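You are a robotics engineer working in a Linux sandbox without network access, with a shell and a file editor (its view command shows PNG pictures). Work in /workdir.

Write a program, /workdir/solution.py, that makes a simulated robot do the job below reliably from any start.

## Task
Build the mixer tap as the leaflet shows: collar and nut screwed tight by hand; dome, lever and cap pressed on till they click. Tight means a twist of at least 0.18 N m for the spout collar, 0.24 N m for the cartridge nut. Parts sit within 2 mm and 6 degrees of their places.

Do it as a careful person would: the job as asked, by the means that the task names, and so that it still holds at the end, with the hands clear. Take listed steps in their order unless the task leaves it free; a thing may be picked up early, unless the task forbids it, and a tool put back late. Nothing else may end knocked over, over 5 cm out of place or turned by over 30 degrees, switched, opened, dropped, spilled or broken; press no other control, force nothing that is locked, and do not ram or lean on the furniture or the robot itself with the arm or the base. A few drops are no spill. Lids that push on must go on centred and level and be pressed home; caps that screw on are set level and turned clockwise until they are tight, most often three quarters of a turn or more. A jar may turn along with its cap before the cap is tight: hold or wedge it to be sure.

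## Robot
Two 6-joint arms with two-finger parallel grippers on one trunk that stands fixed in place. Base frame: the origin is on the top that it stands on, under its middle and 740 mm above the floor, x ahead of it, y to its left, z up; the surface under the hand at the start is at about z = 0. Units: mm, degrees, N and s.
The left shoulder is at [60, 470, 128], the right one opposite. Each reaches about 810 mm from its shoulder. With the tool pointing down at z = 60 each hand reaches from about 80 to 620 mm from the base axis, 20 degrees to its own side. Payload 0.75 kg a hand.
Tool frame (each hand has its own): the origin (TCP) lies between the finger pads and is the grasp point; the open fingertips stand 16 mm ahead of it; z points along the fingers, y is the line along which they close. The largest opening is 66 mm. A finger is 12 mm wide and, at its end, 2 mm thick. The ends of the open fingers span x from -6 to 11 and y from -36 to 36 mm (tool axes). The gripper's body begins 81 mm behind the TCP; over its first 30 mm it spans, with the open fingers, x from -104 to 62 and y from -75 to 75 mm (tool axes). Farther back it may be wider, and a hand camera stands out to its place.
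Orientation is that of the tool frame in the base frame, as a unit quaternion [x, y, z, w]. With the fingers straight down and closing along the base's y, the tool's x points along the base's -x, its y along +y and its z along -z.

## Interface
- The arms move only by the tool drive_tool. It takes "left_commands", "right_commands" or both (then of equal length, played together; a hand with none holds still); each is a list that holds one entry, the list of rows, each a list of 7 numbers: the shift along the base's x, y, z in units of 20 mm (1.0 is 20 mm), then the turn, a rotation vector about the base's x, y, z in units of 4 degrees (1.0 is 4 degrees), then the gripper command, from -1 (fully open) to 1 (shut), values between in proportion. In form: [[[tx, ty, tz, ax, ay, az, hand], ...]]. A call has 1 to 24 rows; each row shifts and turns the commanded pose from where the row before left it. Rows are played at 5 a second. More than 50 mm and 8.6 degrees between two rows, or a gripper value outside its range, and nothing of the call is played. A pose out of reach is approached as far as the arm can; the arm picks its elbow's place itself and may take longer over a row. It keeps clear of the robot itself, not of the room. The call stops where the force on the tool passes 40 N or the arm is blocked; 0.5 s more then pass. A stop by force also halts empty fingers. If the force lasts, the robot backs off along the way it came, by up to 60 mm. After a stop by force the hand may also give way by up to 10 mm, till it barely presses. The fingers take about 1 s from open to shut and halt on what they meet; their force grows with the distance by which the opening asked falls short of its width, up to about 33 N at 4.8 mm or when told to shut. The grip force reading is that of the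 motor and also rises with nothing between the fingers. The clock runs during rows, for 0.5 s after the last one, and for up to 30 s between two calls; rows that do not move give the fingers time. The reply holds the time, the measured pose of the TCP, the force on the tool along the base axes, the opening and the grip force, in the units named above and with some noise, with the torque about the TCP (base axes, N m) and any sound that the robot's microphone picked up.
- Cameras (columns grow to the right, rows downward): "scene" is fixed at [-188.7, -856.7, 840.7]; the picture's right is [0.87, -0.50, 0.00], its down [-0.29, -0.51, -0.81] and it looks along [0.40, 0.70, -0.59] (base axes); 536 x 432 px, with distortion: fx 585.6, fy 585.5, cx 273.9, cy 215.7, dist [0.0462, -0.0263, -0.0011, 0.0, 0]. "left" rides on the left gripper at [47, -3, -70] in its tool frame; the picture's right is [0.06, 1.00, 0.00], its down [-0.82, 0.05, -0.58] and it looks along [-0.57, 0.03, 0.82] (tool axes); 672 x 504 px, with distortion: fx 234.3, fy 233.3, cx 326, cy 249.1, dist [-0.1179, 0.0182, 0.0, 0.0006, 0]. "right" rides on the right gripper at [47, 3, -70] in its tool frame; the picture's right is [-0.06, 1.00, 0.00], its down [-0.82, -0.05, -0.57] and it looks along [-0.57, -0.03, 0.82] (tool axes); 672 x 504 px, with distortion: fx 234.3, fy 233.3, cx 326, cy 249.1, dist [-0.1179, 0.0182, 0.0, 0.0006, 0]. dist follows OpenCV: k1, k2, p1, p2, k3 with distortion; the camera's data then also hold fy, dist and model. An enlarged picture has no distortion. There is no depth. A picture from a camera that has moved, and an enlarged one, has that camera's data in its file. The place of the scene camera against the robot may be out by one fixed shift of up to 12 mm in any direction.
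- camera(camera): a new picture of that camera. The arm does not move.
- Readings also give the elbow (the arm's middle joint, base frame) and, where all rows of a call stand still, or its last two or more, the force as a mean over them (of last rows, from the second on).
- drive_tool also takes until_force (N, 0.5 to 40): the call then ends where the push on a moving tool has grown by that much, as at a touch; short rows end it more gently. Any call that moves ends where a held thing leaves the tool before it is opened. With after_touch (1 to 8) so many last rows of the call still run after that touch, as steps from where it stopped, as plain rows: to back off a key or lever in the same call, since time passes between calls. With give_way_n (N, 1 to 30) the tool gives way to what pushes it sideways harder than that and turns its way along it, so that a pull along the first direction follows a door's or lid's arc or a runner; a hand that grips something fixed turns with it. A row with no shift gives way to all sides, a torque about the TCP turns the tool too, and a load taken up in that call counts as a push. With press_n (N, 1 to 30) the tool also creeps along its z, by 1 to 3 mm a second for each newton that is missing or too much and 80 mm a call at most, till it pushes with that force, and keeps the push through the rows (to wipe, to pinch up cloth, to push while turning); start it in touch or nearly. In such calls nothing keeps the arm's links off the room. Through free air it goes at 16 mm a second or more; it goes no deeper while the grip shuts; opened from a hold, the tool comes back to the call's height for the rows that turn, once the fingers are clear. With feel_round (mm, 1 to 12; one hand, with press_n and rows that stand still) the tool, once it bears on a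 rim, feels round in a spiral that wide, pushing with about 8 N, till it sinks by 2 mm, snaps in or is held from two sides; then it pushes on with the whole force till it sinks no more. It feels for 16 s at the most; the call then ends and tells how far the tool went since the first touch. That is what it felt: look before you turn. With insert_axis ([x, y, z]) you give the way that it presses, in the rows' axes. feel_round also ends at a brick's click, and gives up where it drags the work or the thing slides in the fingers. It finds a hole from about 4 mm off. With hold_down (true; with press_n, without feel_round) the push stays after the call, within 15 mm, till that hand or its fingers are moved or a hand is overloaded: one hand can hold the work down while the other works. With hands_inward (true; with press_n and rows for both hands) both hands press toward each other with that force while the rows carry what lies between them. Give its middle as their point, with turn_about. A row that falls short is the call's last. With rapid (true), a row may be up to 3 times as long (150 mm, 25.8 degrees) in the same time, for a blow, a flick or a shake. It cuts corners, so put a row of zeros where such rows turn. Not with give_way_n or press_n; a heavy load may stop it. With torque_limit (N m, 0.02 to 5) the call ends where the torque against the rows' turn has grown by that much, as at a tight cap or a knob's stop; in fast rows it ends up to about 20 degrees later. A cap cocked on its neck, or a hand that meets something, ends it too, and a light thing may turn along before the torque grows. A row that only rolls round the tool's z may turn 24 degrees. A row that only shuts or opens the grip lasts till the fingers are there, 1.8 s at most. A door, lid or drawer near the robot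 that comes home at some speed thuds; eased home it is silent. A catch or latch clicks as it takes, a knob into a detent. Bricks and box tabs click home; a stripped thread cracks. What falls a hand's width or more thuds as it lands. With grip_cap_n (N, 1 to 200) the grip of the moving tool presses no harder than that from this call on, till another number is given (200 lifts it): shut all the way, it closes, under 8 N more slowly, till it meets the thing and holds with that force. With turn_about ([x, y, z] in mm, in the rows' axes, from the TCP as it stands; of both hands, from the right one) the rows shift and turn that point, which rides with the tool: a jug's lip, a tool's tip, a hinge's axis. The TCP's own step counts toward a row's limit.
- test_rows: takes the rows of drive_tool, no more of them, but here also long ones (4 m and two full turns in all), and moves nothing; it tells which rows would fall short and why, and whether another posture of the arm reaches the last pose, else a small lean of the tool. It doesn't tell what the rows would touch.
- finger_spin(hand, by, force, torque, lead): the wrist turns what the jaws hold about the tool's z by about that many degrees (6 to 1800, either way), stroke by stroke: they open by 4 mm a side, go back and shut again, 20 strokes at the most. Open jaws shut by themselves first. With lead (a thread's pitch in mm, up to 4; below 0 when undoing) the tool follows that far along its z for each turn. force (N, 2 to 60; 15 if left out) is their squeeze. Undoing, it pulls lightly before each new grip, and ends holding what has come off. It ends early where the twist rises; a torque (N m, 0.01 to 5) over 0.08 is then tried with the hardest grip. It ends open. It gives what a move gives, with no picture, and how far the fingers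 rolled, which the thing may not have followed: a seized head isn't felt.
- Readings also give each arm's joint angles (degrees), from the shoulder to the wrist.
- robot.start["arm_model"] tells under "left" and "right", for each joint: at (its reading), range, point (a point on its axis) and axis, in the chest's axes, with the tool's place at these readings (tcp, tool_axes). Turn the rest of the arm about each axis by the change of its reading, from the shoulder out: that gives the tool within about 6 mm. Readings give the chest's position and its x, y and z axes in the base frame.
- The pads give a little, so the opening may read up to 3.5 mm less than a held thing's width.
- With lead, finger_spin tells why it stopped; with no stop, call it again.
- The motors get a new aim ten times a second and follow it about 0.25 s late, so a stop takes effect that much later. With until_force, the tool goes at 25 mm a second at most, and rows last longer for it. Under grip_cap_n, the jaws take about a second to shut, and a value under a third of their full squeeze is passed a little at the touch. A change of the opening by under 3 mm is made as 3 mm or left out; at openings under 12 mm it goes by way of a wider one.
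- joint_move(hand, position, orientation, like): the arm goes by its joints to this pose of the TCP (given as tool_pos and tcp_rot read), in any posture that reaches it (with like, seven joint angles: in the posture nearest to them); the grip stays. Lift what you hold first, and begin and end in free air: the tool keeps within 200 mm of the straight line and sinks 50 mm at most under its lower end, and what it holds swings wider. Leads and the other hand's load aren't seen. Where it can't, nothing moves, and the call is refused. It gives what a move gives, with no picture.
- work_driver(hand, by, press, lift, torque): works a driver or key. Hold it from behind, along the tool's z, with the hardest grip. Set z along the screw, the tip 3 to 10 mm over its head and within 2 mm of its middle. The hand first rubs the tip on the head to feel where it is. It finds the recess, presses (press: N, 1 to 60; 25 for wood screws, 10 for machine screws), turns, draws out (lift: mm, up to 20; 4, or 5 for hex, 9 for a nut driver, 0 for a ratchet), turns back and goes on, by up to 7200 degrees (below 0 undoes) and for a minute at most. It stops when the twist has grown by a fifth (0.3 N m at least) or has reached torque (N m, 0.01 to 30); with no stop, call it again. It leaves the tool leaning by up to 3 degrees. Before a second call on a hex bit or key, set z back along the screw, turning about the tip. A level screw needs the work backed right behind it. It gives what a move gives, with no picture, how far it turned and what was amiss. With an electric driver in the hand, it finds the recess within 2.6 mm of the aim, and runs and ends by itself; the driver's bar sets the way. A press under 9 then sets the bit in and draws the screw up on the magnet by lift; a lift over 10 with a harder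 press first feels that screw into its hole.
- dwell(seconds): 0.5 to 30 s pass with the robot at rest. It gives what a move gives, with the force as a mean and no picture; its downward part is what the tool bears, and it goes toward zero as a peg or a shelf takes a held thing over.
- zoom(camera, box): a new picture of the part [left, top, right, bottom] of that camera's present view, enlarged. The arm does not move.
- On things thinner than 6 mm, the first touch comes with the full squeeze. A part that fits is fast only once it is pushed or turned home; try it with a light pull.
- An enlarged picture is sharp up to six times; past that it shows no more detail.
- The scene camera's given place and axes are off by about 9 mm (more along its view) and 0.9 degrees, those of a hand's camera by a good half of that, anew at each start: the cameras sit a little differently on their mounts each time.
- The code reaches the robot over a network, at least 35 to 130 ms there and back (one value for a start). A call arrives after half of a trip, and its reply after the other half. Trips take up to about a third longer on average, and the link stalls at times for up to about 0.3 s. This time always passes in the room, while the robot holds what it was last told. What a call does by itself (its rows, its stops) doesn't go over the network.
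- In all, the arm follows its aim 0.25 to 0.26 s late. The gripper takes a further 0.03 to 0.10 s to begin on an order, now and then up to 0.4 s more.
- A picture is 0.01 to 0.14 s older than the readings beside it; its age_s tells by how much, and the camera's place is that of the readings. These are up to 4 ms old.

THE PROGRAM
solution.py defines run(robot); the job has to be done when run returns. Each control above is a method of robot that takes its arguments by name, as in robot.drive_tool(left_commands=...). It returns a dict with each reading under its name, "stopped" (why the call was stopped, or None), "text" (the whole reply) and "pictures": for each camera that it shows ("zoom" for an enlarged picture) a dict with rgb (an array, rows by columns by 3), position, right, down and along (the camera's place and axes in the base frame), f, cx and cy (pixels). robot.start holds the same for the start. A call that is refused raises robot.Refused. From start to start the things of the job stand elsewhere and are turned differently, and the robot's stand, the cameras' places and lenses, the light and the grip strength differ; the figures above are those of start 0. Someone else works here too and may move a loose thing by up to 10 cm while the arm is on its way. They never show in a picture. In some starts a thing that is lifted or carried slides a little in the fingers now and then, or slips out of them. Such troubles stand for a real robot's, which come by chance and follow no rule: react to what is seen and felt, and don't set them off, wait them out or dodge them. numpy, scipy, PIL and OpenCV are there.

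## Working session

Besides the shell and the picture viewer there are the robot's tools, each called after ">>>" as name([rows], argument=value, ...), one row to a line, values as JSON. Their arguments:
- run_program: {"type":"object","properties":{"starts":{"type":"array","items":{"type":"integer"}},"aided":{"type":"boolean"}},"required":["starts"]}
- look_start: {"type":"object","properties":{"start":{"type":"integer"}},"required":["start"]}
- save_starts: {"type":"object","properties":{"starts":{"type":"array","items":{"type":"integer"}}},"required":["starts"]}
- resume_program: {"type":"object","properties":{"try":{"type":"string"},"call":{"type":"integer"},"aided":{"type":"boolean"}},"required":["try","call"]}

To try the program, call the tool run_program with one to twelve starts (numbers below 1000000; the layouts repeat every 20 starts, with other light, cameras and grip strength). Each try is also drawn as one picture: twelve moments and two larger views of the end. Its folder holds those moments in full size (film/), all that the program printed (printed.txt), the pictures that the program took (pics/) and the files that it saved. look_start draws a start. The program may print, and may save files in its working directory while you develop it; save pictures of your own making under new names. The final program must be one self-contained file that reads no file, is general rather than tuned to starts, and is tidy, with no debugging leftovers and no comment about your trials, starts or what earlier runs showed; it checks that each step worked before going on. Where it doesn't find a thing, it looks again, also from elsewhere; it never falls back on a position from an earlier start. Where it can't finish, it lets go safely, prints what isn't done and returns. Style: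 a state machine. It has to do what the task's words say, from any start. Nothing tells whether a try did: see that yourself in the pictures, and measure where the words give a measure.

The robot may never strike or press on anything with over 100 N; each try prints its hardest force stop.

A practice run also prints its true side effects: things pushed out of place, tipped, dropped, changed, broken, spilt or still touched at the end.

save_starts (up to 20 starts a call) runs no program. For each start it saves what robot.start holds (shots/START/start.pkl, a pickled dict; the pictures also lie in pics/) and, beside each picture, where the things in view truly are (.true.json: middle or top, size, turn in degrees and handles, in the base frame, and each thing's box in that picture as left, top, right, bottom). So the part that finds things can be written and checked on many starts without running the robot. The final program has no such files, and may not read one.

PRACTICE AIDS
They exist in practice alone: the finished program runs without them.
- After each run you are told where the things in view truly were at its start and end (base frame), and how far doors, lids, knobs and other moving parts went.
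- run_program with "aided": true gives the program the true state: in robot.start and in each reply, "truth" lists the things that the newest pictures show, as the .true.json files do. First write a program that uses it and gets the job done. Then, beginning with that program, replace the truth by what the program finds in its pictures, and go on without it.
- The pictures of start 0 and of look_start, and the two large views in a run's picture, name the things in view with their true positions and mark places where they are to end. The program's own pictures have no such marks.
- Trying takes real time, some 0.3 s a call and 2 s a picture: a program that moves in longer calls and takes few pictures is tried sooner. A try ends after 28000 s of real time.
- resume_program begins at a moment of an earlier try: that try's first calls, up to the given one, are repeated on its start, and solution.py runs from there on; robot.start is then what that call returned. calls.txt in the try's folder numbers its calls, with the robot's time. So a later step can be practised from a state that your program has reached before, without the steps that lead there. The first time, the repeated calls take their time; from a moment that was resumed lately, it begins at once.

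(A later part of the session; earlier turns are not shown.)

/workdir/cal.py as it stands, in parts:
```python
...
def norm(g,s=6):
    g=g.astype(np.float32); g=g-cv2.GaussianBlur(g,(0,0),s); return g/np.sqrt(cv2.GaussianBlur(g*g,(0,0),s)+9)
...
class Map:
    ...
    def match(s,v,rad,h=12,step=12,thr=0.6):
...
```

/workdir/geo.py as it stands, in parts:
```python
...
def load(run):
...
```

>>> run_program(starts=[424,425,426,427,428,429,430,431,437,445,447,451], aided=true)

```text
start 424: the program ran to its end; ended at 1103 s after 609 calls; force stops 0; side effects: none; picture: runs/051_start424/film.png
truly, at the start (base frame, mm): slide ring middle [470.0, 255.0, 27.0], turned 180.0 degrees; tap spout middle [416.0, 155.0, 52.0], turned -90.0 degrees; slide ring middle [380.0, 255.0, 27.0], turned 180.0 degrees; tap cartridge middle [340.0, -175.0, 56.0], turned -90.0 degrees; spout collar middle [195.0, 209.0, 15.0], turned -99.0 degrees; cartridge nut middle [420.0, -175.0, 23.0], turned -90.0 degrees; dome cover middle [512.0, -4.0, 22.0], turned 78.0 degrees; tap lever middle [447.0, -275.0, 32.0], turned -90.0 degrees; lever cap middle [330.0, -265.0, 26.0], turned -90.0 degrees; tap body middle [370.0, -15.0, 87.0], turned -90.0 degrees; tap parts board middle [370.0, -15.0, 31.0], turned -90.0 degrees; mixer tap leaflet middle [658.0, 12.0, 133.0], turned -89.0 degrees
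truly, at the end (base frame, mm): slide ring middle [369.0, -15.0, 93.0], turned 112.0 degrees; tap spout middle [294.0, -14.0, 136.0], turned -91.0 degrees; slide ring middle [368.0, -16.0, 146.0], turned 88.0 degrees; tap cartridge middle [368.0, -16.0, 157.0], turned -92.0 degrees; spout collar middle [368.0, -15.0, 156.0], turned 5.0 degrees; cartridge nut middle [368.0, -15.0, 164.0], turned -122.0 degrees; dome cover middle [368.0, -15.0, 173.0], turned 45.0 degrees; tap lever middle [326.0, -14.0, 204.0], turned -92.0 degrees; lever cap middle [368.0, -16.0, 212.0], turned -24.0 degrees; tap body middle [368.0, -15.0, 87.0], turned -91.0 degrees; tap parts board middle [370.0, -15.0, 31.0], turned -90.0 degrees; orange t-shirt middle [672.0, -433.0, 44.0], its own corners (two of the hem, then the upper outer ends) [[680.0, -527.0, 3.0], [654.0, -423.0, 2.0], [801.0, -514.0, 12.0], [613.0, -502.0, 1.0]], the middle of its top edge [704.0, -323.0, 5.0], 12% lying open
dome, grasp: the right arm stopped: stopped in row 9 (right hand): the held thing left the tool; the commanded pose is now the measured one
The tap is built.

start 425: the program ran to its end; ended at 1117 s after 620 calls; force stops 0; side effects: none; picture: runs/051_start425/film.png
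truly, at the start (base frame, mm): slide ring middle [470.0, 205.0, 27.0], turned 180.0 degrees; tap spout middle [416.0, 105.0, 52.0], turned -90.0 degrees; slide ring middle [380.0, 205.0, 27.0], turned 180.0 degrees; tap cartridge middle [596.0, -263.0, 17.0], turned 91.0 degrees; spout collar middle [170.0, 71.0, 7.0], turned -57.0 degrees; cartridge nut middle [510.0, -129.0, 23.0], turned -177.0 degrees; dome cover middle [399.0, -193.0, 22.0], turned -83.0 degrees; tap lever middle [447.0, -325.0, 32.0], turned -90.0 degrees; lever cap middle [330.0, -315.0, 26.0], turned -90.0 degrees; tap body middle [370.0, -65.0, 87.0], turned -90.0 degrees; tap parts board middle [370.0, -65.0, 31.0], turned -90.0 degrees; mixer tap leaflet middle [694.0, 30.0, 133.0], turned -96.0 degrees
truly, at the end (base frame, mm): slide ring middle [368.0, -66.0, 93.0], turned 106.0 degrees; tap spout middle [293.0, -65.0, 136.0], turned -91.0 degrees; slide ring middle [367.0, -66.0, 146.0], turned 66.0 degrees; tap cartridge middle [368.0, -66.0, 157.0], turned -91.0 degrees; spout collar middle [368.0, -66.0, 156.0], turned -133.0 degrees; cartridge nut middle [368.0, -66.0, 164.0], turned -173.0 degrees; dome cover middle [368.0, -66.0, 173.0], turned -88.0 degrees; tap lever middle [326.0, -65.0, 204.0], turned -91.0 degrees; lever cap middle [368.0, -66.0, 212.0], turned -76.0 degrees; tap body middle [368.0, -66.0, 87.0], turned -91.0 degrees; tap parts board middle [370.0, -65.0, 31.0], turned -90.0 degrees; orange t-shirt middle [672.0, -484.0, 44.0], its own corners (two of the hem, then the upper outer ends) [[680.0, -577.0, 3.0], [654.0, -473.0, 2.0], [801.0, -564.0, 12.0], [613.0, -552.0, 1.0]], the middle of its top edge [704.0, -373.0, 5.0], 12% lying open
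The tap is built.

start 426: the program ran to its end; ended at 1094 s after 607 calls; force stops 0; side effects: none; picture: runs/051_start426/film.png
truly, at the start (base frame, mm): slide ring middle [470.0, 255.0, 27.0], turned 180.0 degrees; tap spout middle [416.0, 155.0, 52.0], turned -90.0 degrees; slide ring middle [380.0, 255.0, 27.0], turned 180.0 degrees; tap cartridge middle [340.0, -175.0, 56.0], turned -90.0 degrees; spout collar middle [199.0, 218.0, 15.0], turned 134.0 degrees; cartridge nut middle [523.0, -108.0, 23.0], turned -40.0 degrees; dome cover middle [432.0, -190.0, 22.0], turned 135.0 degrees; tap lever middle [447.0, -275.0, 32.0], turned -90.0 degrees; lever cap middle [330.0, -265.0, 26.0], turned -90.0 degrees; tap body middle [370.0, -15.0, 87.0], turned -90.0 degrees; tap parts board middle [370.0, -15.0, 31.0], turned -90.0 degrees; mixer tap leaflet middle [670.0, 0.0, 133.0], turned -89.0 degrees
truly, at the end (base frame, mm): slide ring middle [369.0, -13.0, 93.0], turned 106.0 degrees; tap spout middle [294.0, -13.0, 136.0], turned -90.0 degrees; slide ring middle [368.0, -13.0, 146.0], turned 66.0 degrees; tap cartridge middle [368.0, -13.0, 157.0], turned -91.0 degrees; spout collar middle [369.0, -13.0, 156.0], turned -115.0 degrees; cartridge nut middle [369.0, -13.0, 164.0], turned -20.0 degrees; dome cover middle [369.0, -13.0, 173.0], turned 173.0 degrees; tap lever middle [326.0, -12.0, 204.0], turned -91.0 degrees; lever cap middle [368.0, -13.0, 212.0], turned -26.0 degrees; tap body middle [369.0, -13.0, 87.0], turned -90.0 degrees; tap parts board middle [370.0, -15.0, 31.0], turned -90.0 degrees; orange t-shirt middle [672.0, -434.0, 44.0], its own corners (two of the hem, then the upper outer ends)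 [[680.0, -527.0, 3.0], [654.0, -423.0, 2.0], [801.0, -514.0, 12.0], [613.0, -502.0, 1.0]], the middle of its top edge [704.0, -323.0, 5.0], 12% lying open
The tap is built.

start 427: the program ran to its end; ended at 1551 s after 813 calls; force stops 0; side effects: none; picture: runs/051_start427/film.png
truly, at the start (base frame, mm): slide ring middle [470.0, 255.0, 27.0], turned 180.0 degrees; tap spout middle [416.0, 155.0, 52.0], turned -90.0 degrees; slide ring middle [380.0, 255.0, 27.0], turned 180.0 degrees; tap cartridge middle [585.0, -49.0, 35.0], turned 137.0 degrees; spout collar middle [212.0, 221.0, 19.0], turned 177.0 degrees; cartridge nut middle [391.0, -165.0, 23.0], turned 39.0 degrees; dome cover middle [535.0, -162.0, 21.0], turned -111.0 degrees; tap lever middle [447.0, -275.0, 32.0], turned -90.0 degrees; lever cap middle [330.0, -265.0, 26.0], turned -90.0 degrees; tap body middle [370.0, -15.0, 87.0], turned -90.0 degrees; tap parts board middle [370.0, -15.0, 31.0], turned -90.0 degrees; mixer tap leaflet middle [693.0, -27.0, 133.0], turned -89.0 degrees
truly, at the end (base frame, mm): slide ring middle [372.0, -14.0, 93.0], turned 108.0 degrees; tap spout middle [297.0, -14.0, 136.0], turned -90.0 degrees; slide ring middle [370.0, -14.0, 146.0], turned 90.0 degrees; spout collar middle [371.0, -14.0, 156.0], turned 127.0 degrees; dome cover middle [371.0, -14.0, 173.0], turned -68.0 degrees; tap lever middle [329.0, -13.0, 204.0], turned -91.0 degrees; lever cap middle [371.0, -14.0, 212.0], turned -20.0 degrees; tap body middle [371.0, -14.0, 87.0], turned -90.0 degrees; tap parts board middle [370.0, -15.0, 31.0], turned -90.0 degrees; orange t-shirt middle [672.0, -434.0, 44.0], its own corners (two of the hem, then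 the upper outer ends) [[680.0, -527.0, 3.0], [654.0, -423.0, 2.0], [801.0, -514.0, 12.0], [613.0, -502.0, 1.0]], the middle of its top edge [704.0, -323.0, 5.0], 12% lying open
lever, bring: the right arm stopped: stopped in row 6 (right hand): the held thing left the tool; the commanded pose is now the measured one
lever, bring: the right arm stopped: stopped in row 7 (right hand): the held thing left the tool; the commanded pose is now the measured one
The tap is built.

start 428: the program ran to its end; ended at 1247 s after 650 calls; force stops 0; side effects: none; picture: runs/051_start428/film.png
truly, at the start (base frame, mm): slide ring middle [470.0, 255.0, 27.0], turned 180.0 degrees; tap spout middle [416.0, 155.0, 52.0], turned -90.0 degrees; slide ring middle [380.0, 255.0, 27.0], turned 180.0 degrees; tap cartridge middle [551.0, 23.0, 17.0], turned 5.0 degrees; spout collar middle [187.0, 201.0, 13.0], turned 60.0 degrees; cartridge nut middle [383.0, -160.0, 23.0], turned 69.0 degrees; dome cover middle [524.0, -124.0, 22.0], turned -78.0 degrees; tap lever middle [447.0, -275.0, 32.0], turned -90.0 degrees; lever cap middle [330.0, -265.0, 26.0], turned -90.0 degrees; tap body middle [370.0, -15.0, 87.0], turned -90.0 degrees; tap parts board middle [370.0, -15.0, 31.0], turned -90.0 degrees; mixer tap leaflet middle [690.0, -15.0, 133.0], turned -90.0 degrees
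truly, at the end (base frame, mm): slide ring middle [369.0, -15.0, 146.0], turned 64.0 degrees; tap spout middle [295.0, -14.0, 136.0], turned -91.0 degrees; slide ring middle [370.0, -15.0, 93.0], turned 97.0 degrees; tap cartridge middle [369.0, -15.0, 157.0], turned -90.0 degrees; spout collar middle [369.0, -15.0, 156.0], turned 163.0 degrees; cartridge nut middle [369.0, -15.0, 164.0], turned 107.0 degrees; dome cover middle [369.0, -15.0, 173.0], turned -64.0 degrees; tap lever middle [327.0, -14.0, 204.0], turned -91.0 degrees; lever cap middle [369.0, -15.0, 212.0], turned -42.0 degrees; tap body middle [369.0, -15.0, 87.0], turned -91.0 degrees; tap parts board middle [370.0, -15.0, 31.0], turned -90.0 degrees; orange t-shirt middle [672.0, -434.0, 44.0], its own corners (two of the hem, then the upper outer ends) [[680.0, -527.0, 3.0], [654.0, -423.0, 2.0], [801.0, -514.0, 12.0], [613.0, -502.0, 1.0]], the middle of its top edge [704.0, -323.0, 5.0], 12% lying open
The tap is built.

start 429: the program ran to its end; ended at 1171 s after 681 calls; force stops 0; side effects: none; picture: runs/051_start429/film.png
truly, at the start (base frame, mm): slide ring middle [470.0, 255.0, 27.0], turned 180.0 degrees; tap spout middle [416.0, 155.0, 52.0], turned -90.0 degrees; slide ring middle [380.0, 255.0, 27.0], turned 180.0 degrees; tap cartridge middle [416.0, -213.0, 54.0], turned 84.0 degrees; spout collar middle [199.0, 205.0, 15.0], turned -14.0 degrees; cartridge nut middle [519.0, -67.0, 23.0], turned -35.0 degrees; dome cover middle [485.0, -207.0, 22.0], turned 47.0 degrees; tap lever middle [447.0, -275.0, 32.0], turned -90.0 degrees; lever cap middle [330.0, -265.0, 26.0], turned -90.0 degrees; tap body middle [370.0, -15.0, 87.0], turned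 -90.0 degrees; tap parts board middle [370.0, -15.0, 31.0], turned -90.0 degrees; mixer tap leaflet middle [682.0, -1.0, 133.0], turned -93.0 degrees
truly, at the end (base frame, mm): slide ring middle [370.0, -14.0, 93.0], turned 176.0 degrees; tap spout middle [296.0, -15.0, 136.0], turned -89.0 degrees; slide ring middle [369.0, -14.0, 146.0], turned -179.0 degrees; tap cartridge middle [370.0, -14.0, 157.0], turned -91.0 degrees; spout collar middle [370.0, -14.0, 156.0], turned 96.0 degrees; cartridge nut middle [370.0, -14.0, 164.0], turned -29.0 degrees; dome cover middle [370.0, -14.0, 173.0], turned 108.0 degrees; tap lever middle [328.0, -13.0, 204.0], turned -91.0 degrees; lever cap middle [370.0, -14.0, 212.0], turned -14.0 degrees; tap body middle [370.0, -14.0, 87.0], turned -90.0 degrees; tap parts board middle [370.0, -15.0, 31.0], turned -90.0 degrees; orange t-shirt middle [672.0, -433.0, 44.0], its own corners (two of the hem, then the upper outer ends) [[680.0, -527.0, 3.0], [654.0, -423.0, 2.0], [801.0, -514.0, 12.0], [613.0, -502.0, 1.0]], the middle of its top edge [704.0, -323.0, 5.0], 12% lying open
cartridge, grasp: the right arm stopped: stopped in row 9 (right hand): the held thing left the tool; the commanded pose is now the measured one
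lever, insert: the hand does not settle over the tap
The tap is built.

start 430: the program ran to its end; ended at 1065 s after 586 calls; force stops 0; side effects: none; picture: runs/051_start430/film.png
truly, at the start (base frame, mm): slide ring middle [470.0, 255.0, 27.0], turned 180.0 degrees; tap spout middle [416.0, 155.0, 52.0], turned -90.0 degrees; slide ring middle [380.0, 255.0, 27.0], turned 180.0 degrees; tap cartridge middle [340.0, -175.0, 56.0], turned -90.0 degrees; spout collar middle [222.0, 200.0, 19.0], turned -28.0 degrees; cartridge nut middle [527.0, -126.0, 23.0], turned -16.0 degrees; dome cover middle [509.0, -17.0, 22.0], turned -90.0 degrees; tap lever middle [447.0, -275.0, 32.0], turned -90.0 degrees; lever cap middle [330.0, -265.0, 26.0], turned -90.0 degrees; tap body middle [370.0, -15.0, 87.0], turned -90.0 degrees; tap parts board middle [370.0, -15.0, 31.0], turned -90.0 degrees; mixer tap leaflet middle [678.0, 34.0, 133.0], turned -93.0 degrees
truly, at the end (base frame, mm): slide ring middle [372.0, -11.0, 93.0], turned 114.0 degrees; tap spout middle [297.0, -8.0, 136.0], turned -92.0 degrees; slide ring middle [371.0, -11.0, 146.0], turned 88.0 degrees; tap cartridge middle [371.0, -11.0, 157.0], turned -91.0 degrees; spout collar middle [371.0, -11.0, 156.0], turned -82.0 degrees; cartridge nut middle [371.0, -11.0, 164.0], turned 3.0 degrees; dome cover middle [371.0, -11.0, 173.0], turned -68.0 degrees; tap lever middle [329.0, -11.0, 204.0], turned -91.0 degrees; lever cap middle [371.0, -11.0, 212.0], turned -11.0 degrees; tap body middle [371.0, -11.0, 87.0], turned -90.0 degrees; tap parts board middle [370.0, -15.0, 31.0], turned -90.0 degrees; orange t-shirt middle [672.0, -434.0, 44.0], its own corners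 (two of the hem, then the upper outer ends) [[680.0, -527.0, 3.0], [654.0, -423.0, 2.0], [801.0, -514.0, 12.0], [613.0, -502.0, 1.0]], the middle of its top edge [704.0, -323.0, 5.0], 12% lying open
The tap is built.

start 431: the program ran to its end; ended at 1087 s after 597 calls; force stops 0; side effects: none; picture: runs/051_start431/film.png
truly, at the start (base frame, mm): slide ring middle [470.0, 255.0, 27.0], turned 180.0 degrees; tap spout middle [416.0, 155.0, 52.0], turned -90.0 degrees; slide ring middle [380.0, 255.0, 27.0], turned 180.0 degrees; tap cartridge middle [340.0, -175.0, 56.0], turned -90.0 degrees; spout collar middle [285.0, 258.0, 19.0], turned 78.0 degrees; cartridge nut middle [469.0, -146.0, 23.0], turned 95.0 degrees; dome cover middle [525.0, -44.0, 22.0], turned 72.0 degrees; tap lever middle [601.0, -277.0, 11.0], turned 104.0 degrees; lever cap middle [330.0, -265.0, 26.0], turned -90.0 degrees; tap body middle [370.0, -15.0, 87.0], turned -90.0 degrees; tap parts board middle [370.0, -15.0, 31.0], turned -90.0 degrees; mixer tap leaflet middle [687.0, -1.0, 133.0], turned -88.0 degrees
truly, at the end (base frame, mm): slide ring middle [371.0, -13.0, 93.0], turned 180.0 degrees; tap spout middle [296.0, -13.0, 136.0], turned -90.0 degrees; slide ring middle [370.0, -13.0, 146.0], turned -177.0 degrees; tap cartridge middle [370.0, -14.0, 157.0], turned -91.0 degrees; spout collar middle [370.0, -13.0, 156.0], turned 123.0 degrees; dome cover middle [370.0, -13.0, 173.0], turned 92.0 degrees; tap lever middle [328.0, -13.0, 204.0], turned -91.0 degrees; lever cap middle [370.0, -14.0, 212.0], turned -19.0 degrees; tap body middle [370.0, -13.0, 87.0], turned -90.0 degrees; tap parts board middle [370.0, -15.0, 31.0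], turned -90.0 degrees; orange t-shirt middle [672.0, -434.0, 44.0], its own corners (two of the hem, then the upper outer ends) [[680.0, -527.0, 3.0], [654.0, -423.0, 2.0], [801.0, -514.0, 12.0], [613.0, -502.0, 1.0]], the middle of its top edge [704.0, -323.0, 5.0], 12% lying open
The tap is built.

start 437: the program ran to its end; ended at 1194 s after 692 calls; force stops 0; side effects: none; picture: runs/051_start437/film.png
truly, at the start (base frame, mm): slide ring middle [470.0, 205.0, 27.0], turned 180.0 degrees; tap spout middle [416.0, 105.0, 52.0], turned -90.0 degrees; slide ring middle [380.0, 205.0, 27.0], turned 180.0 degrees; tap cartridge middle [619.0, -202.0, 18.0], turned 85.0 degrees; spout collar middle [186.0, 125.0, 13.0], turned -111.0 degrees; cartridge nut middle [413.0, -270.0, 23.0], turned 174.0 degrees; dome cover middle [508.0, -120.0, 22.0], turned -14.0 degrees; tap lever middle [447.0, -325.0, 32.0], turned -90.0 degrees; lever cap middle [330.0, -315.0, 26.0], turned -90.0 degrees; tap body middle [370.0, -65.0, 87.0], turned -90.0 degrees; tap parts board middle [370.0, -65.0, 31.0], turned -90.0 degrees; mixer tap leaflet middle [683.0, 50.0, 133.0], turned -85.0 degrees
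truly, at the end (base frame, mm): slide ring middle [369.0, -64.0, 93.0], turned -164.0 degrees; tap spout middle [294.0, -63.0, 136.0], turned -91.0 degrees; slide ring middle [367.0, -65.0, 146.0], turned 179.0 degrees; tap cartridge middle [368.0, -65.0, 157.0], turned -91.0 degrees; spout collar middle [368.0, -65.0, 156.0], turned -165.0 degrees; cartridge nut middle [368.0, -65.0, 164.0], turned 163.0 degrees; dome cover middle [368.0, -65.0, 173.0], turned -4.0 degrees; tap lever middle [326.0, -65.0, 204.0], turned -90.0 degrees; lever cap middle [368.0, -65.0, 212.0], turned -66.0 degrees; tap body middle [368.0, -65.0, 87.0], turned -91.0 degrees; tap parts board middle [370.0, -65.0, 31.0], turned -90.0 degrees
The tap is built.

start 445: the program ran to its end; ended at 1510 s after 787 calls; force stops 0; side effects: none; picture: runs/051_start445/film.png
truly, at the start (base frame, mm): slide ring middle [470.0, 205.0, 27.0], turned 180.0 degrees; tap spout middle [416.0, 105.0, 52.0], turned -90.0 degrees; slide ring middle [380.0, 205.0, 27.0], turned 180.0 degrees; tap cartridge middle [596.0, -263.0, 17.0], turned 91.0 degrees; spout collar middle [170.0, 71.0, 7.0], turned -57.0 degrees; cartridge nut middle [510.0, -129.0, 23.0], turned -177.0 degrees; dome cover middle [399.0, -193.0, 22.0], turned -83.0 degrees; tap lever middle [447.0, -325.0, 32.0], turned -90.0 degrees; lever cap middle [330.0, -315.0, 26.0], turned -90.0 degrees; tap body middle [370.0, -65.0, 87.0], turned -90.0 degrees; tap parts board middle [370.0, -65.0, 31.0], turned -90.0 degrees; mixer tap leaflet middle [694.0, 30.0, 133.0], turned -96.0 degrees
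truly, at the end (base frame, mm): slide ring middle [367.0, -64.0, 93.0], turned 104.0 degrees; tap spout middle [292.0, -64.0, 136.0], turned -91.0 degrees; slide ring middle [366.0, -65.0, 146.0], turned 112.0 degrees; tap cartridge middle [366.0, -65.0, 157.0], turned -91.0 degrees; cartridge nut middle [366.0, -64.0, 164.0], turned -177.0 degrees; dome cover middle [366.0, -64.0, 173.0], turned -80.0 degrees; tap lever middle [324.0, -65.0, 204.0], turned -90.0 degrees; lever cap middle [366.0, -65.0, 212.0], turned -93.0 degrees; tap body middle [366.0, -64.0, 87.0], turned -91.0 degrees; tap parts board middle [368.0, -64.0, 31.0], turned -90.0 degrees
lower slide ring, bring: the left arm stopped: stopped in row 13 (left hand): the held thing left the tool; the commanded pose is now the measured one
spout, grasp: the left arm stopped: stopped in row 18 (left hand): the held thing left the tool; the commanded pose is now the measured one
spout, locate: it is not here
upper slide ring, examine: this one is the collar
upper slide ring, bring: the left arm stopped: stopped in row 10 (left hand): the held thing left the tool; the commanded pose is now the measured one
upper slide ring, insert: it has caught at the rim
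The tap is built.

start 447: the program ran to its end; ended at 1147 s after 676 calls; force stops 0; side effects: none; picture: runs/051_start447/film.png
truly, at the start (base frame, mm): slide ring middle [470.0, 255.0, 27.0], turned 180.0 degrees; tap spout middle [416.0, 155.0, 52.0], turned -90.0 degrees; slide ring middle [380.0, 255.0, 27.0], turned 180.0 degrees; tap cartridge middle [585.0, -49.0, 35.0], turned 137.0 degrees; spout collar middle [212.0, 221.0, 19.0], turned 177.0 degrees; cartridge nut middle [391.0, -165.0, 23.0], turned 39.0 degrees; dome cover middle [535.0, -162.0, 21.0], turned -111.0 degrees; tap lever middle [447.0, -275.0, 32.0], turned -90.0 degrees; lever cap middle [330.0, -265.0, 26.0], turned -90.0 degrees; tap body middle [370.0, -15.0, 87.0], turned -90.0 degrees; tap parts board middle [370.0, -15.0, 31.0], turned -90.0 degrees; mixer tap leaflet middle [693.0, -27.0, 133.0], turned -89.0 degrees
truly, at the end (base frame, mm): slide ring middle [371.0, -12.0, 93.0], turned 106.0 degrees; tap spout middle [296.0, -12.0, 136.0], turned -91.0 degrees; slide ring middle [370.0, -13.0, 146.0], turned 85.0 degrees; tap cartridge middle [370.0, -13.0, 157.0], turned -93.0 degrees; spout collar middle [371.0, -13.0, 156.0], turned 119.0 degrees; cartridge nut middle [371.0, -13.0, 164.0], turned 91.0 degrees; dome cover middle [371.0, -13.0, 173.0], turned -73.0 degrees; tap lever middle [328.0, -11.0, 204.0], turned -92.0 degrees; lever cap middle [370.0, -13.0, 212.0], turned -23.0 degrees; tap body middle [371.0, -13.0, 87.0], turned -90.0 degrees; tap parts board middle [370.0, -15.0, 31.0], turned -90.0 degrees; orange t-shirt middle [672.0, -434.0, 44.0], its own corners (two of the hem, then the upper outer ends) [[680.0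, -527.0, 3.0], [654.0, -423.0, 2.0], [801.0, -514.0, 12.0], [613.0, -502.0, 1.0]], the middle of its top edge [704.0, -323.0, 5.0], 12% lying open
The tap is built.

start 451: the program ran to its end; ended at 1077 s after 611 calls; force stops 0; side effects: none; picture: runs/051_start451/film.png
truly, at the start (base frame, mm): slide ring middle [470.0, 255.0, 27.0], turned 180.0 degrees; tap spout middle [416.0, 155.0, 52.0], turned -90.0 degrees; slide ring middle [380.0, 255.0, 27.0], turned 180.0 degrees; tap cartridge middle [340.0, -175.0, 56.0], turned -90.0 degrees; spout collar middle [285.0, 258.0, 19.0], turned 78.0 degrees; cartridge nut middle [469.0, -146.0, 23.0], turned 95.0 degrees; dome cover middle [525.0, -44.0, 22.0], turned 72.0 degrees; tap lever middle [601.0, -277.0, 11.0], turned 104.0 degrees; lever cap middle [330.0, -265.0, 26.0], turned -90.0 degrees; tap body middle [370.0, -15.0, 87.0], turned -90.0 degrees; tap parts board middle [370.0, -15.0, 31.0], turned -90.0 degrees; mixer tap leaflet middle [687.0, -1.0, 133.0], turned -88.0 degrees
truly, at the end (base frame, mm): slide ring middle [368.0, -17.0, 93.0], turned -178.0 degrees; tap spout middle [293.0, -16.0, 136.0], turned -90.0 degrees; slide ring middle [367.0, -17.0, 146.0], turned 180.0 degrees; tap cartridge middle [367.0, -18.0, 157.0], turned -93.0 degrees; spout collar middle [367.0, -17.0, 156.0], turned 126.0 degrees; cartridge nut middle [367.0, -17.0, 164.0], turned 81.0 degrees; dome cover middle [367.0, -17.0, 173.0], turned 84.0 degrees; tap lever middle [325.0, -15.0, 204.0], turned -93.0 degrees; lever cap middle [367.0, -18.0, 212.0], turned -18.0 degrees; tap body middle [367.0, -17.0, 87.0], turned -91.0 degrees; tap parts board middle [370.0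, -15.0, 31.0], turned -90.0 degrees; orange t-shirt middle [672.0, -434.0, 44.0], its own corners (two of the hem, then the upper outer ends) [[680.0, -527.0, 3.0], [654.0, -423.0, 2.0], [801.0, -514.0, 12.0], [613.0, -502.0, 1.0]], the middle of its top edge [704.0, -323.0, 5.0], 12% lying open
The tap is built.
```

```bash
cd /workdir && cp final_050.py solution.py
cmp solution.py runs/050_start1012/solution.py && echo same_as_tested
export OMP_NUM_THREADS=1 OPENBLAS_NUM_THREADS=1
python - <<'E'
import pickle
log = pickle.load(open('runs/051_start445/log.pkl','rb'))
last=None; prev=None
for i,(n,kw,r) in enumerate(log):
    for t in r.get('truth') or []:
        if t['name']=='spout collar': last=(i,t['centre'],t.get('tilt'))
        if t['name']=='tap parts board':
            c=tuple(t['centre'])
            if c!=prev: print('board',i,r['time_s'],c); prev=c
print('collar last seen',last,len(log))
E
grep -n "STATE\|SETBACK" runs/051_start445/log.txt | cut -c1-120 | sed -n 1,60p
```

```text
same_as_tested
board 0 0.0 (370.0, -65.0, 31.0)
board 209 489.2 (368.0, -64.0, 31.0)
collar last seen (787, [366.0, -64.0, 156.0], 0) 788
1:STATE survey lower slide ring left call 0 t 0.0 real 0
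2:STATE scan lower slide ring left call 32 t 74.2 real 76
13:STATE choose lower slide ring left call 53 t 120.8 real 212
14:STATE examine lower slide ring left call 53 t 120.8 real 212
18:STATE grasp lower slide ring left call 55 t 144.8 real 231
27:STATE bring lower slide ring left call 65 t 162.7 real 252
30:SETBACK lower slide ring bring the left arm stopped: stopped in row 13 (left hand): the held thing left the tool; the
31:STATE recover lower slide ring left call 66 t 167.0 real 257
32:STATE scan lower slide ring left call 68 t 170.7 real 260
42:STATE choose lower slide ring left call 90 t 210.3 real 320
43:STATE examine lower slide ring left call 90 t 210.3 real 320
44:STATE locate lower slide ring left call 90 t 210.3 real 320
57:STATE grasp lower slide ring left call 101 t 248.1 real 366
66:STATE bring lower slide ring left call 111 t 275.2 real 395
71:STATE insert lower slide ring left call 115 t 286.5 real 409
94:STATE inspect lower slide ring left call 137 t 312.2 real 453
98:STATE choose lower slide ring left call 140 t 316.4 real 458
99:STATE examine spout left call 140 t 316.4 real 458
102:STATE grasp spout left call 143 t 320.4 real 464
111:SETBACK spout grasp the left arm stopped: stopped in row 18 (left hand): the held thing left the tool; the commanded
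112:STATE recover spout left call 154 t 341.3 real 489
113:STATE examine spout left call 156 t 345.7 real 492
114:STATE locate spout left call 156 t 345.7 real 492
126:SETBACK spout locate it is not here 
127:STATE recover spout left call 166 t 357.6 real 526
128:STATE scan spout left call 168 t 381.2 real 540
137:STATE choose spout left call 189 t 420.1 real 584
138:STATE examine spout left call 189 t 420.1 real 584
139:STATE locate spout left call 189 t 420.1 real 584
152:STATE grasp spout left call 199 t 450.5 real 628
161:STATE bring spout left call 211 t 489.2 real 662
166:STATE insert spout left call 216 t 498.4 real 675
186:STATE inspect spout left call 236 t 523.9 real 723
190:STATE choose spout left call 241 t 528.3 real 729
191:STATE examine upper slide ring left call 241 t 528.3 real 729
194:SETBACK upper slide ring examine this one is the collar 
195:STATE recover upper slide ring left call 243 t 533.8 real 735
196:STATE examine upper slide ring left call 245 t 538.3 real 737
200:STATE grasp upper slide ring left call 247 t 543.0 real 742
209:STATE bring upper slide ring left call 257 t 560.3 real 760
212:SETBACK upper slide ring bring the left arm stopped: stopped in row 10 (left hand): the held thing left the tool; th
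213:STATE recover upper slide ring left call 258 t 563.7 real 764
214:STATE scan upper slide ring left call 260 t 567.3 real 766
222:STATE choose upper slide ring left call 282 t 607.0 real 815
223:STATE examine upper slide ring left call 282 t 607.0 real 815
224:STATE locate upper slide ring left call 282 t 607.0 real 815
237:STATE grasp upper slide ring left call 293 t 644.6 real 853
246:STATE bring upper slide ring left call 303 t 673.6 real 882
252:STATE insert upper slide ring left call 308 t 684.7 real 900
264:SETBACK upper slide ring insert it has caught at the rim 
265:STATE recover upper slide ring left call 319 t 698.4 real 918
268:STATE bring upper slide ring left call 321 t 701.3 real 923
275:STATE insert upper slide ring left call 328 t 709.7 real 938
289:STATE inspect upper slide ring left call 341 t 725.0 real 962
293:STATE choose upper slide ring left call 344 t 727.7 real 965
294:STATE examine collar left call 344 t 727.7 real 965
297:STATE grasp collar left call 346 t 732.3 real 969
306:STATE bring collar right call 358 t 758.1 real 992
311:STATE insert collar right call 362 t 769.7 real 1007
327:STATE fasten collar right call 377 t 787.5 real 1040
```

```bash
cd /workdir && cat src/l_screw.py; grep -h -i "crack" runs/051_start*/log.txt | head -3; for s in 424 430 445; do echo == $s; grep -i "tight" runs/051_start$s/log.txt | cut -c1-150 | tail -14; done
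```

```text
# ---------------------------------------------------------------- turning and pressing parts on the tap

STROKE_LEAN = 22.0
THREAD = 3 * 360.0
FIRM_TWIST = 0.47       # N m as read, of which about 0.08 is the wrist's own friction
BAR_GRIP = np.array([-122.0, 0.0, 54.0])     # on the spout, beyond the lever's end


def holds(arm, part):
    """Whether the shut jaws stand as wide as this part."""
    return arm.jaws == 0 and abs(arm.reads("opening") - part.width + 1.2) < 3.5


def withdraw(arm):
    """Draws the hand back along its fingers, upward or toward its shoulder, till it is clear of everything."""
    start, solids, points = arm.tool, arm.rig.obstacles(), np.vstack([hand_points(arm.jaws), hand_points(0)])
    homeward = unit(unit(arm.shoulder - start[:3, 3]) + 0.4 * Z)
    for way in (unit(upward(start) - start[:3, 2]), -start[:3, 2], upward(start), homeward):
        poses = [shifted(start, back * way) for back in range(10, 121, 10)]
        rooms = [clearance(carry(T, points), solids) for T in poses]
        count = next((k + 1 for k, room in enumerate(rooms) if room > 16), len(rooms))
        if all(arm.posture(T) is not None for T in poses[:count]):
            arm.glide(poses[count - 1], 10, rest=3)
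            return
    arm.nudge(25 * (homeward - start[:3, 2]), rows=5, rest=3)


class Winder:
    """Turns a part that sits on the tap about the tap's axis, stroke by stroke.

    It learns as it goes by how much the hand misses its aim there (the arm's bias), and how to bend
    a stroke so that it does not drag the tap away from its place (drift).
    """

    def __init__(self, arm, part):
        self.arm, self.part, self.height = arm, part, part.T[2, 3]
        self.ahead = bearing(arm, np.zeros(3))
        self.start, self.angle, self.drift = arm.tool, 0.0, np.zeros(3)
        self.half = self.widest_swing()

    def widest_swing(self):
        return next((half for half in range(58, 22, -4)
                     if all(self.arm.stretch(self.arm.posture(self.hold(side * half))) < REACH - 14 for side in (-1, 1))), 22)

    def hold(self, swing):
        """The tool's pose on the part, swung aside from the line from the shoulder."""
        return grasp_pose(self.part.at(self.height), self.part.grip, self.ahead + swing, STROKE_LEAN)

    @property
    def swing(self):
        return wrap(hand_yaw(self.arm.tool) - self.ahead)

    def reach(self):
        """Brings the open hand down round the part."""
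        arm, tool = self.arm, self.hold(0)
        if size(carry(arm.tool, PAD) - carry(tool, PAD)) < 8:
            arm.set_jaws(self.part.opening)
            arm.glide(self.hold(self.swing), 10, rest=0)
            return
        park(arm.other)
        arm.jaws = self.part.opening
        arm.travel(arm.posture(raised(tool, approach_height(self.part, self.part.T, tool) + 5)), rest=3)
        follow_tap(arm.rig, arm.picture())
        arm.glide(tool, 6, rest=0)

    def regrip(self, swing):
        """Opens, swings round and closes squarely, since a grip off the middle drags the tap along.

        Tells how far the tap has turned since it was last seen.
        """
        arm, start = self.arm, self.swing
        arm.jaws = self.part.opening
        swings = start + (swing - start) * eased(abs(swing - start) / 9.2)
        arm.follow(arm.postures(shifted(self.hold(angle), arm.bias) for angle in swings), rest=1, wait=1)
        arm.bias = np.clip(arm.bias + 0.6 * (carry(self.hold(swing), PAD) - carry(arm.tool, PAD)), -7, 7)
        change = follow_tap(arm.rig, arm.picture())
        change = pose() if change is None else change
        if abs(self.angle) > 1.5 * self.half:
            home = arm.rig.solids["board"][0].T[:3, 3] * [1, 1, 0]
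            self.drift = np.clip(0.9 * self.drift + 0.8 * change[:3, 3] + 0.04 * home, -4, 4)
        for attempt in range(8):
            miss = (carry(self.hold(swing), PAD) - carry(arm.tool, PAD)) * ([1, 1, 0.7] if attempt < 2 else [0, 0, 0.7])
            say('   regrip', round(swing), miss, 'bias', arm.bias, 'home', arm.rig.solids['board'][0].T[:2, 3])
            if size(miss[:2]) < 1.7 and abs(miss[2]) < 1.4:
                break
            arm.nudge(miss)
        arm.set_jaws(0)
        say('   closed', carry(arm.tool, PAD), arm.reads('contact_force'), arm.reads('opening'))
        if not holds(arm, self.part):
            raise Setback("it is not between the fingers")
        self.start, self.angle, self.half = arm.tool, 0.0, self.widest_swing()
        return -heading(change[:3, 0])

    def turn_to(self, angle, push=0.0, rest=0):
        """Turns the hand to an angle from where it took its grip; gives the torque against a clockwise turn."""
        arm, part, before = self.arm, self.part, hand_yaw(self.arm.tool)
        angles = self.angle + (angle - self.angle) * eased(abs(angle - self.angle) / 9.2)
        postures = arm.postures(shifted(turned(self.start, one * Z, np.zeros(3)), arm.bias - self.drift * one / (2 * self.half))
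                                for one in angles)
        arm.sure_of_aim = False     # over many strokes the commanded pose creeps away
        try:
            arm.follow(postures, rest, [push] * len(postures))
        finally:
            done, self.angle = wrap(hand_yaw(arm.tool) - before), angle
            part.T, part.wound = pose(R=rot(done * Z)) @ part.T, part.wound - done
            say('   turned', round(done, 1), 'wound', round(part.wound), carry(arm.tool, PAD), 'F', arm.reads('contact_force'), 'M', arm.reads('wrist_torque'))
        return float(arm.reads("wrist_torque")[2])

    def tighten(self, stroke):
        """Turns on by small steps, bearing down so that the tap stays put; tells whether the part is tight.

        It is tight where the twist rises steeply at the thread's end, or stays well over what is asked.
        """
        twists = [0.0] * 10
        self.turn_to(0, 7.0)
        while self.angle > -stroke:
            twists.append(self.turn_to(self.angle - (6 if twists[-1] < 0.22 else 2.3), 15.0, 1))
            tight = twists[-1] > FIRM_TWIST and twists[-2] > 0.3 or np.sort(twists[-10:])[1] > self.part.twist + 0.1
            if tight:
                break
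        self.arm.follow(self.arm.postures([shifted(self.arm.tool, self.arm.bias)]), rest=1)
        return tight

    def screw(self):
        """Runs the part down its thread in long strokes, and tightens it by feel."""
        part, half = self.part, min(self.half, 34)
        while part.wound < THREAD - 45:
            stroke = min(2 * self.half, THREAD - 30 - part.wound)
            self.regrip(stroke / 2)
            twist = self.turn_to(-stroke, 4.0 * (part.wound < 60))
            self.height = part.T[2, 3] = part.rest + (part.seat - part.rest) * part.wound / THREAD
            if twist > 0.3:
                break
        self.regrip(half)
        for _ in range(8):
            if self.tighten(2 * half) or self.regrip(half) < -5:
                return
        raise Setback("it does not get tight")

    def feel_pins(self, angles):
        """Turns through these angles with a light push; tells whether the pins are in, and then centres their play."""
        for angle in angles:
            way, twist = np.sign(angle - self.angle), self.turn_to(angle, 6.0, 1)
            sunk = carry(self.start, PAD)[2] - carry(self.arm.tool, PAD)[2]
            if abs(twist) > 0.35 or sunk > 0.65 * (self.part.rest - self.part.seat):
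                self.turn_to(angle + way * (-8 if abs(twist) > 0.35 else 2), 0.0, 1)
                return True
        return False

    def key(self):
        """Turns the cartridge to its angle and to and fro there, or else all round, till its pins drop in."""
        part, stroke, amiss = self.part, None, None
        while stroke is None or stroke != amiss:
            amiss = wrap(part.turn - heading(part.T[:3, 0]))
            stroke = np.clip(amiss, -2 * self.half + 24, 2 * self.half - 24)
            self.regrip(-stroke / 2)
            self.turn_to(stroke)
        if self.feel_pins(stroke + np.array([0, 0, 3, -3, 6, -6, 9, -9, 12, -12])):
            return
        for _ in range(int(180 / (self.half - 8)) + 1):
            self.regrip(self.half - 4)
            if self.feel_pins(np.arange(0, 8 - 2 * self.half, -5)):
                return
        raise Setback("its pins do not find their holes")


def press_home(arm, part, most):
    """Presses on a part's top with the fingertips, harder and harder, till it clicks or bears the most force."""
    rig, R = arm.rig, hand_axes(bearing(arm, np.zeros(3)), 25)
    touching = pose((part.rest + part.shape.high) * Z - R @ FINGERTIP, R)
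    arm.jaws = part.tip_gap
    arm.travel(arm.posture(raised(touching, 20)), rest=0)
    arm.come_down(raised(touching, 1.5), FINGERTIP, 1.0)
    q, snaps, forces = arm.posture(raised(touching, -1), arm.q), rig.snaps, [0, 10, 16, *range(22, most + 1, 5)]
    try:
        for force, harder in zip(forces, forces[1:]):
            arm.follow([q] * 3, 1, np.linspace(force, harder, 4)[1:], FINGERTIP)
            say('   thumb', harder, carry(arm.tool, FINGERTIP), 'F', arm.reads('contact_force'), arm.reads('opening'))
            if rig.snaps > snaps:
                break
        arm.follow([q] * 3, 0, np.linspace(harder, 0, 4)[1:], FINGERTIP)
    except Stopped:
        pass
    arm.glide(raised(touching, 25), 6, rest=0)


def straighten(arm, spout):
    """Takes the spout by its bar and swings it to the front."""
    tools = [pose(carry(T, BAR_GRIP) - R @ PAD, R) for T in (spout.T, spout.at(spout.seat, 0))
             for R in [hand_axes(heading(T[:3, 0]), 15)]]
    park(arm.other)
    arm.jaws = 45
    arm.travel(arm.posture(raised(tools[0], 35)), rest=0)
    arm.come_down(tools[0], PAD, 2.0, drop=25, tries=1)
    arm.set_jaws(0)
    for _ in range(6):
        miss = (carry(tools[1], PAD) - carry(arm.tool, PAD)) * Y
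        say('   straighten', miss, arm.reads('contact_force'), arm.reads('opening'))
        if size(miss) < 1.0:
            break
        arm.nudge(np.clip(miss, -6, 6), rows=3)
    arm.set_jaws(45)
    arm.glide(raised(arm.tool, 35), 8, rest=0)
== 424
== 430
== 445
```

```bash
cd /workdir && export OMP_NUM_THREADS=1 OPENBLAS_NUM_THREADS=1 && python - <<'E'
import glob, re, pickle, collections, numpy as np
for d in sorted(glob.glob('runs/051_start*')):
    part=None; M=collections.defaultdict(list); heard=collections.defaultdict(list)
    for l in open(d+'/log.txt'):
        m=re.match(r'STATE (\w+) (.*) (left|right) call',l)
        if m: state,part=m.group(1),m.group(2); continue
        if l.startswith('   turned') and state=='screw':
            w=int(re.search(r'wound (-?\d+)',l).group(1)); M[part].append((w,float(re.search(r'M \[(.*)\]',l).group(1).split()[2])))
        m=re.search(r'heard: ([^|\n]*)',l)
        if m: heard[part].append(m.group(1).strip()[:22])
    log=pickle.load(open(d+'/log.pkl','rb'))
    F=max(np.linalg.norm(r[h+'_contact_force']) for n,k,r in log for h in('left','right') if h+'_contact_force' in r)
    print(d[-3:], {p:(round(float(np.median([t for w,t in v if 200<w<900])),2), v[-1]) for p,v in M.items()}, dict(heard), 'maxF',round(F))
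E
cmp solution.py final_050.py && grep -n -i "truth\|open(\|pickle\|say(\|debug\|/workdir\|start [0-9]" solution.py | head; tail -n 75 solution.py
```

```text
424 {'collar': (0.06, (1080, 0.52)), 'nut': (0.07, (1091, 0.56))} {'dome': ['snap'], 'lever': ['snap'], 'cap': ['snap']} maxF 24
425 {'collar': (0.08, (1077, 0.65)), 'nut': (0.09, (1092, 0.5))} {'dome': ['snap'], 'lever': ['snap'], 'cap': ['snap']} maxF 24
426 {'collar': (0.06, (1080, 0.59)), 'nut': (0.08, (1104, 0.62))} {'dome': ['snap'], 'lever': ['snap'], 'cap': ['snap']} maxF 29
427 {'collar': (0.08, (1083, 0.63)), 'nut': (0.07, (1082, 0.53))} {'dome': ['snap'], 'lever': ['snap'], 'cap': ['snap']} maxF 35
428 {'collar': (0.05, (1093, 0.7)), 'nut': (0.08, (1086, 0.51))} {'dome': ['snap'], 'lever': ['snap'], 'cap': ['snap']} maxF 26
429 {'collar': (0.08, (1079, 0.5)), 'nut': (0.07, (1086, 0.52))} {'dome': ['snap'], 'lever': ['snap'], 'cap': ['snap']} maxF 29
430 {'collar': (0.07, (1084, 0.52)), 'nut': (0.1, (1078, 0.49))} {'dome': ['snap'], 'lever': ['snap'], 'cap': ['snap']} maxF 25
431 {'collar': (0.1, (1087, 0.52)), 'nut': (0.08, (1089, 0.51))} {'dome': ['snap'], 'lever': ['snap'], 'cap': ['snap']} maxF 20
437 {'collar': (0.07, (1081, 0.6)), 'nut': (0.08, (1093, 0.51))} {'dome': ['snap'], 'lever': ['snap'], 'cap': ['snap']} maxF 25
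445 {'collar': (0.08, (1087, 0.41)), 'nut': (0.08, (1096, 0.59))} {'lower slide ring': ['thud'], 'dome': ['snap'], 'lever': ['snap'], 'cap': ['snap']} maxF 26
447 {'collar': (0.07, (1092, 0.51)), 'nut': (0.1, (1099, 0.52))} {'dome': ['snap'], 'lever': ['snap'], 'cap': ['snap']} maxF 31
451 {'collar': (0.08, (1080, 0.63)), 'nut': (0.07, (1086, 0.5))} {'dome': ['snap'], 'lever': ['snap'], 'cap': ['snap']} maxF 36
        """Sees whether the spout still points to the front, and swings it there if not."""
        rig = self.rig
        spout = next(part for part in rig.parts if part.shape is SPOUT)
        arm = self.arm = self.nearest_arm(np.zeros(3))
        park(arm.other)
        arm.travel(viewpoint(arm, carry(spout.T, BAR_GRIP / 2), 230, 30, (0, 30, -30)[self.setbacks % 3]), rest=4)
        view = arm.picture()
        follow_tap(rig, view)
        screens = [solid for solid in rig.tap_solids() if solid not in rig.solids[spout.name]]
        fits = (Fit(SPOUT, [view], spout.at(spout.seat, turn), (0.7, 0.7, 0.7, 1, 1, 2), screens)
                for turn in (0, 5, -5, 10, -10, 15, -15, 20, -20))
        fit = max(fits, key=lambda one: one.score)
        if fit.score < GOOD_FIT - 0.1:
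            raise Setback("the spout can't be made out")
        rig.note(spout, spout.at(spout.seat, heading(fit.T[:3, 0])))
        self.straight = abs(heading(fit.T[:3, 0])) < min(3, 1.5 + self.swings / 2)
        if self.straight:
            return self.finish
        self.swings += 1
        straighten(arm, spout)
        return self.review

    # ending, and going on after a setback

    def lift_off(self):
        """Raises the part in the hand clear of the tap, if it is over it."""
        T = self.arm.tool @ self.arm.held
        rise = self.part.clear + 14 - T[2, 3]
        if is_over_tap(T) and rise > 6:
            self.arm.glide(shifted(self.arm.tool, rise * Z - T[:3, 3] * [1, 1, 0]), 4)

    def recover(self):
        """Gets the hand free, and goes back to the step that has to be done again."""
        rig, arm, part = self.rig, self.arm, self.part
        if "board" not in rig.solids:
            return self.survey
        if arm.held is not None and holds(arm, part):
            self.lift_off()
            return self.bring if self.sees_hold() else self.lay_down
        if arm.held is not None:
            T = arm.tool @ arm.held
            part.fallen, part.mounted = True, is_over_tap(T)
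            rig.note(part, T if clearance(carry(T, part.shape.skin), rig.obstacles([part.name])) < 25 else None)
        arm.let_go(max(arm.jaws, part.opening))
        withdraw(arm)
        if part.done:
            return self.choose
        if part.mounted:
            return self.inspect
        if part.T is None:
            rig.note(part, part.next_lead())
        return self.scan if part.T is None else self.examine

    def give_up(self):
        """Puts down what is in the hand, on a free place or else where it is, and takes the hands away."""
        arm = self.arm
        if arm.held is not None and holds(arm, self.part):
            try:
                self.lift_off()
                self.lay_down()
            except Setback:
                arm.sink(PAD, carry(arm.tool, PAD) * [1, 1, 0])
        arm.let_go(OPEN)
        withdraw(arm)
        return self.finish() if "board" in self.rig.solids else None

    def finish(self):
        for arm in sorted(self.rig.arms, key=is_parked):
            park(arm)
        return None


def run(robot):
    job = Job(robot)
    job.run(job.survey)
```

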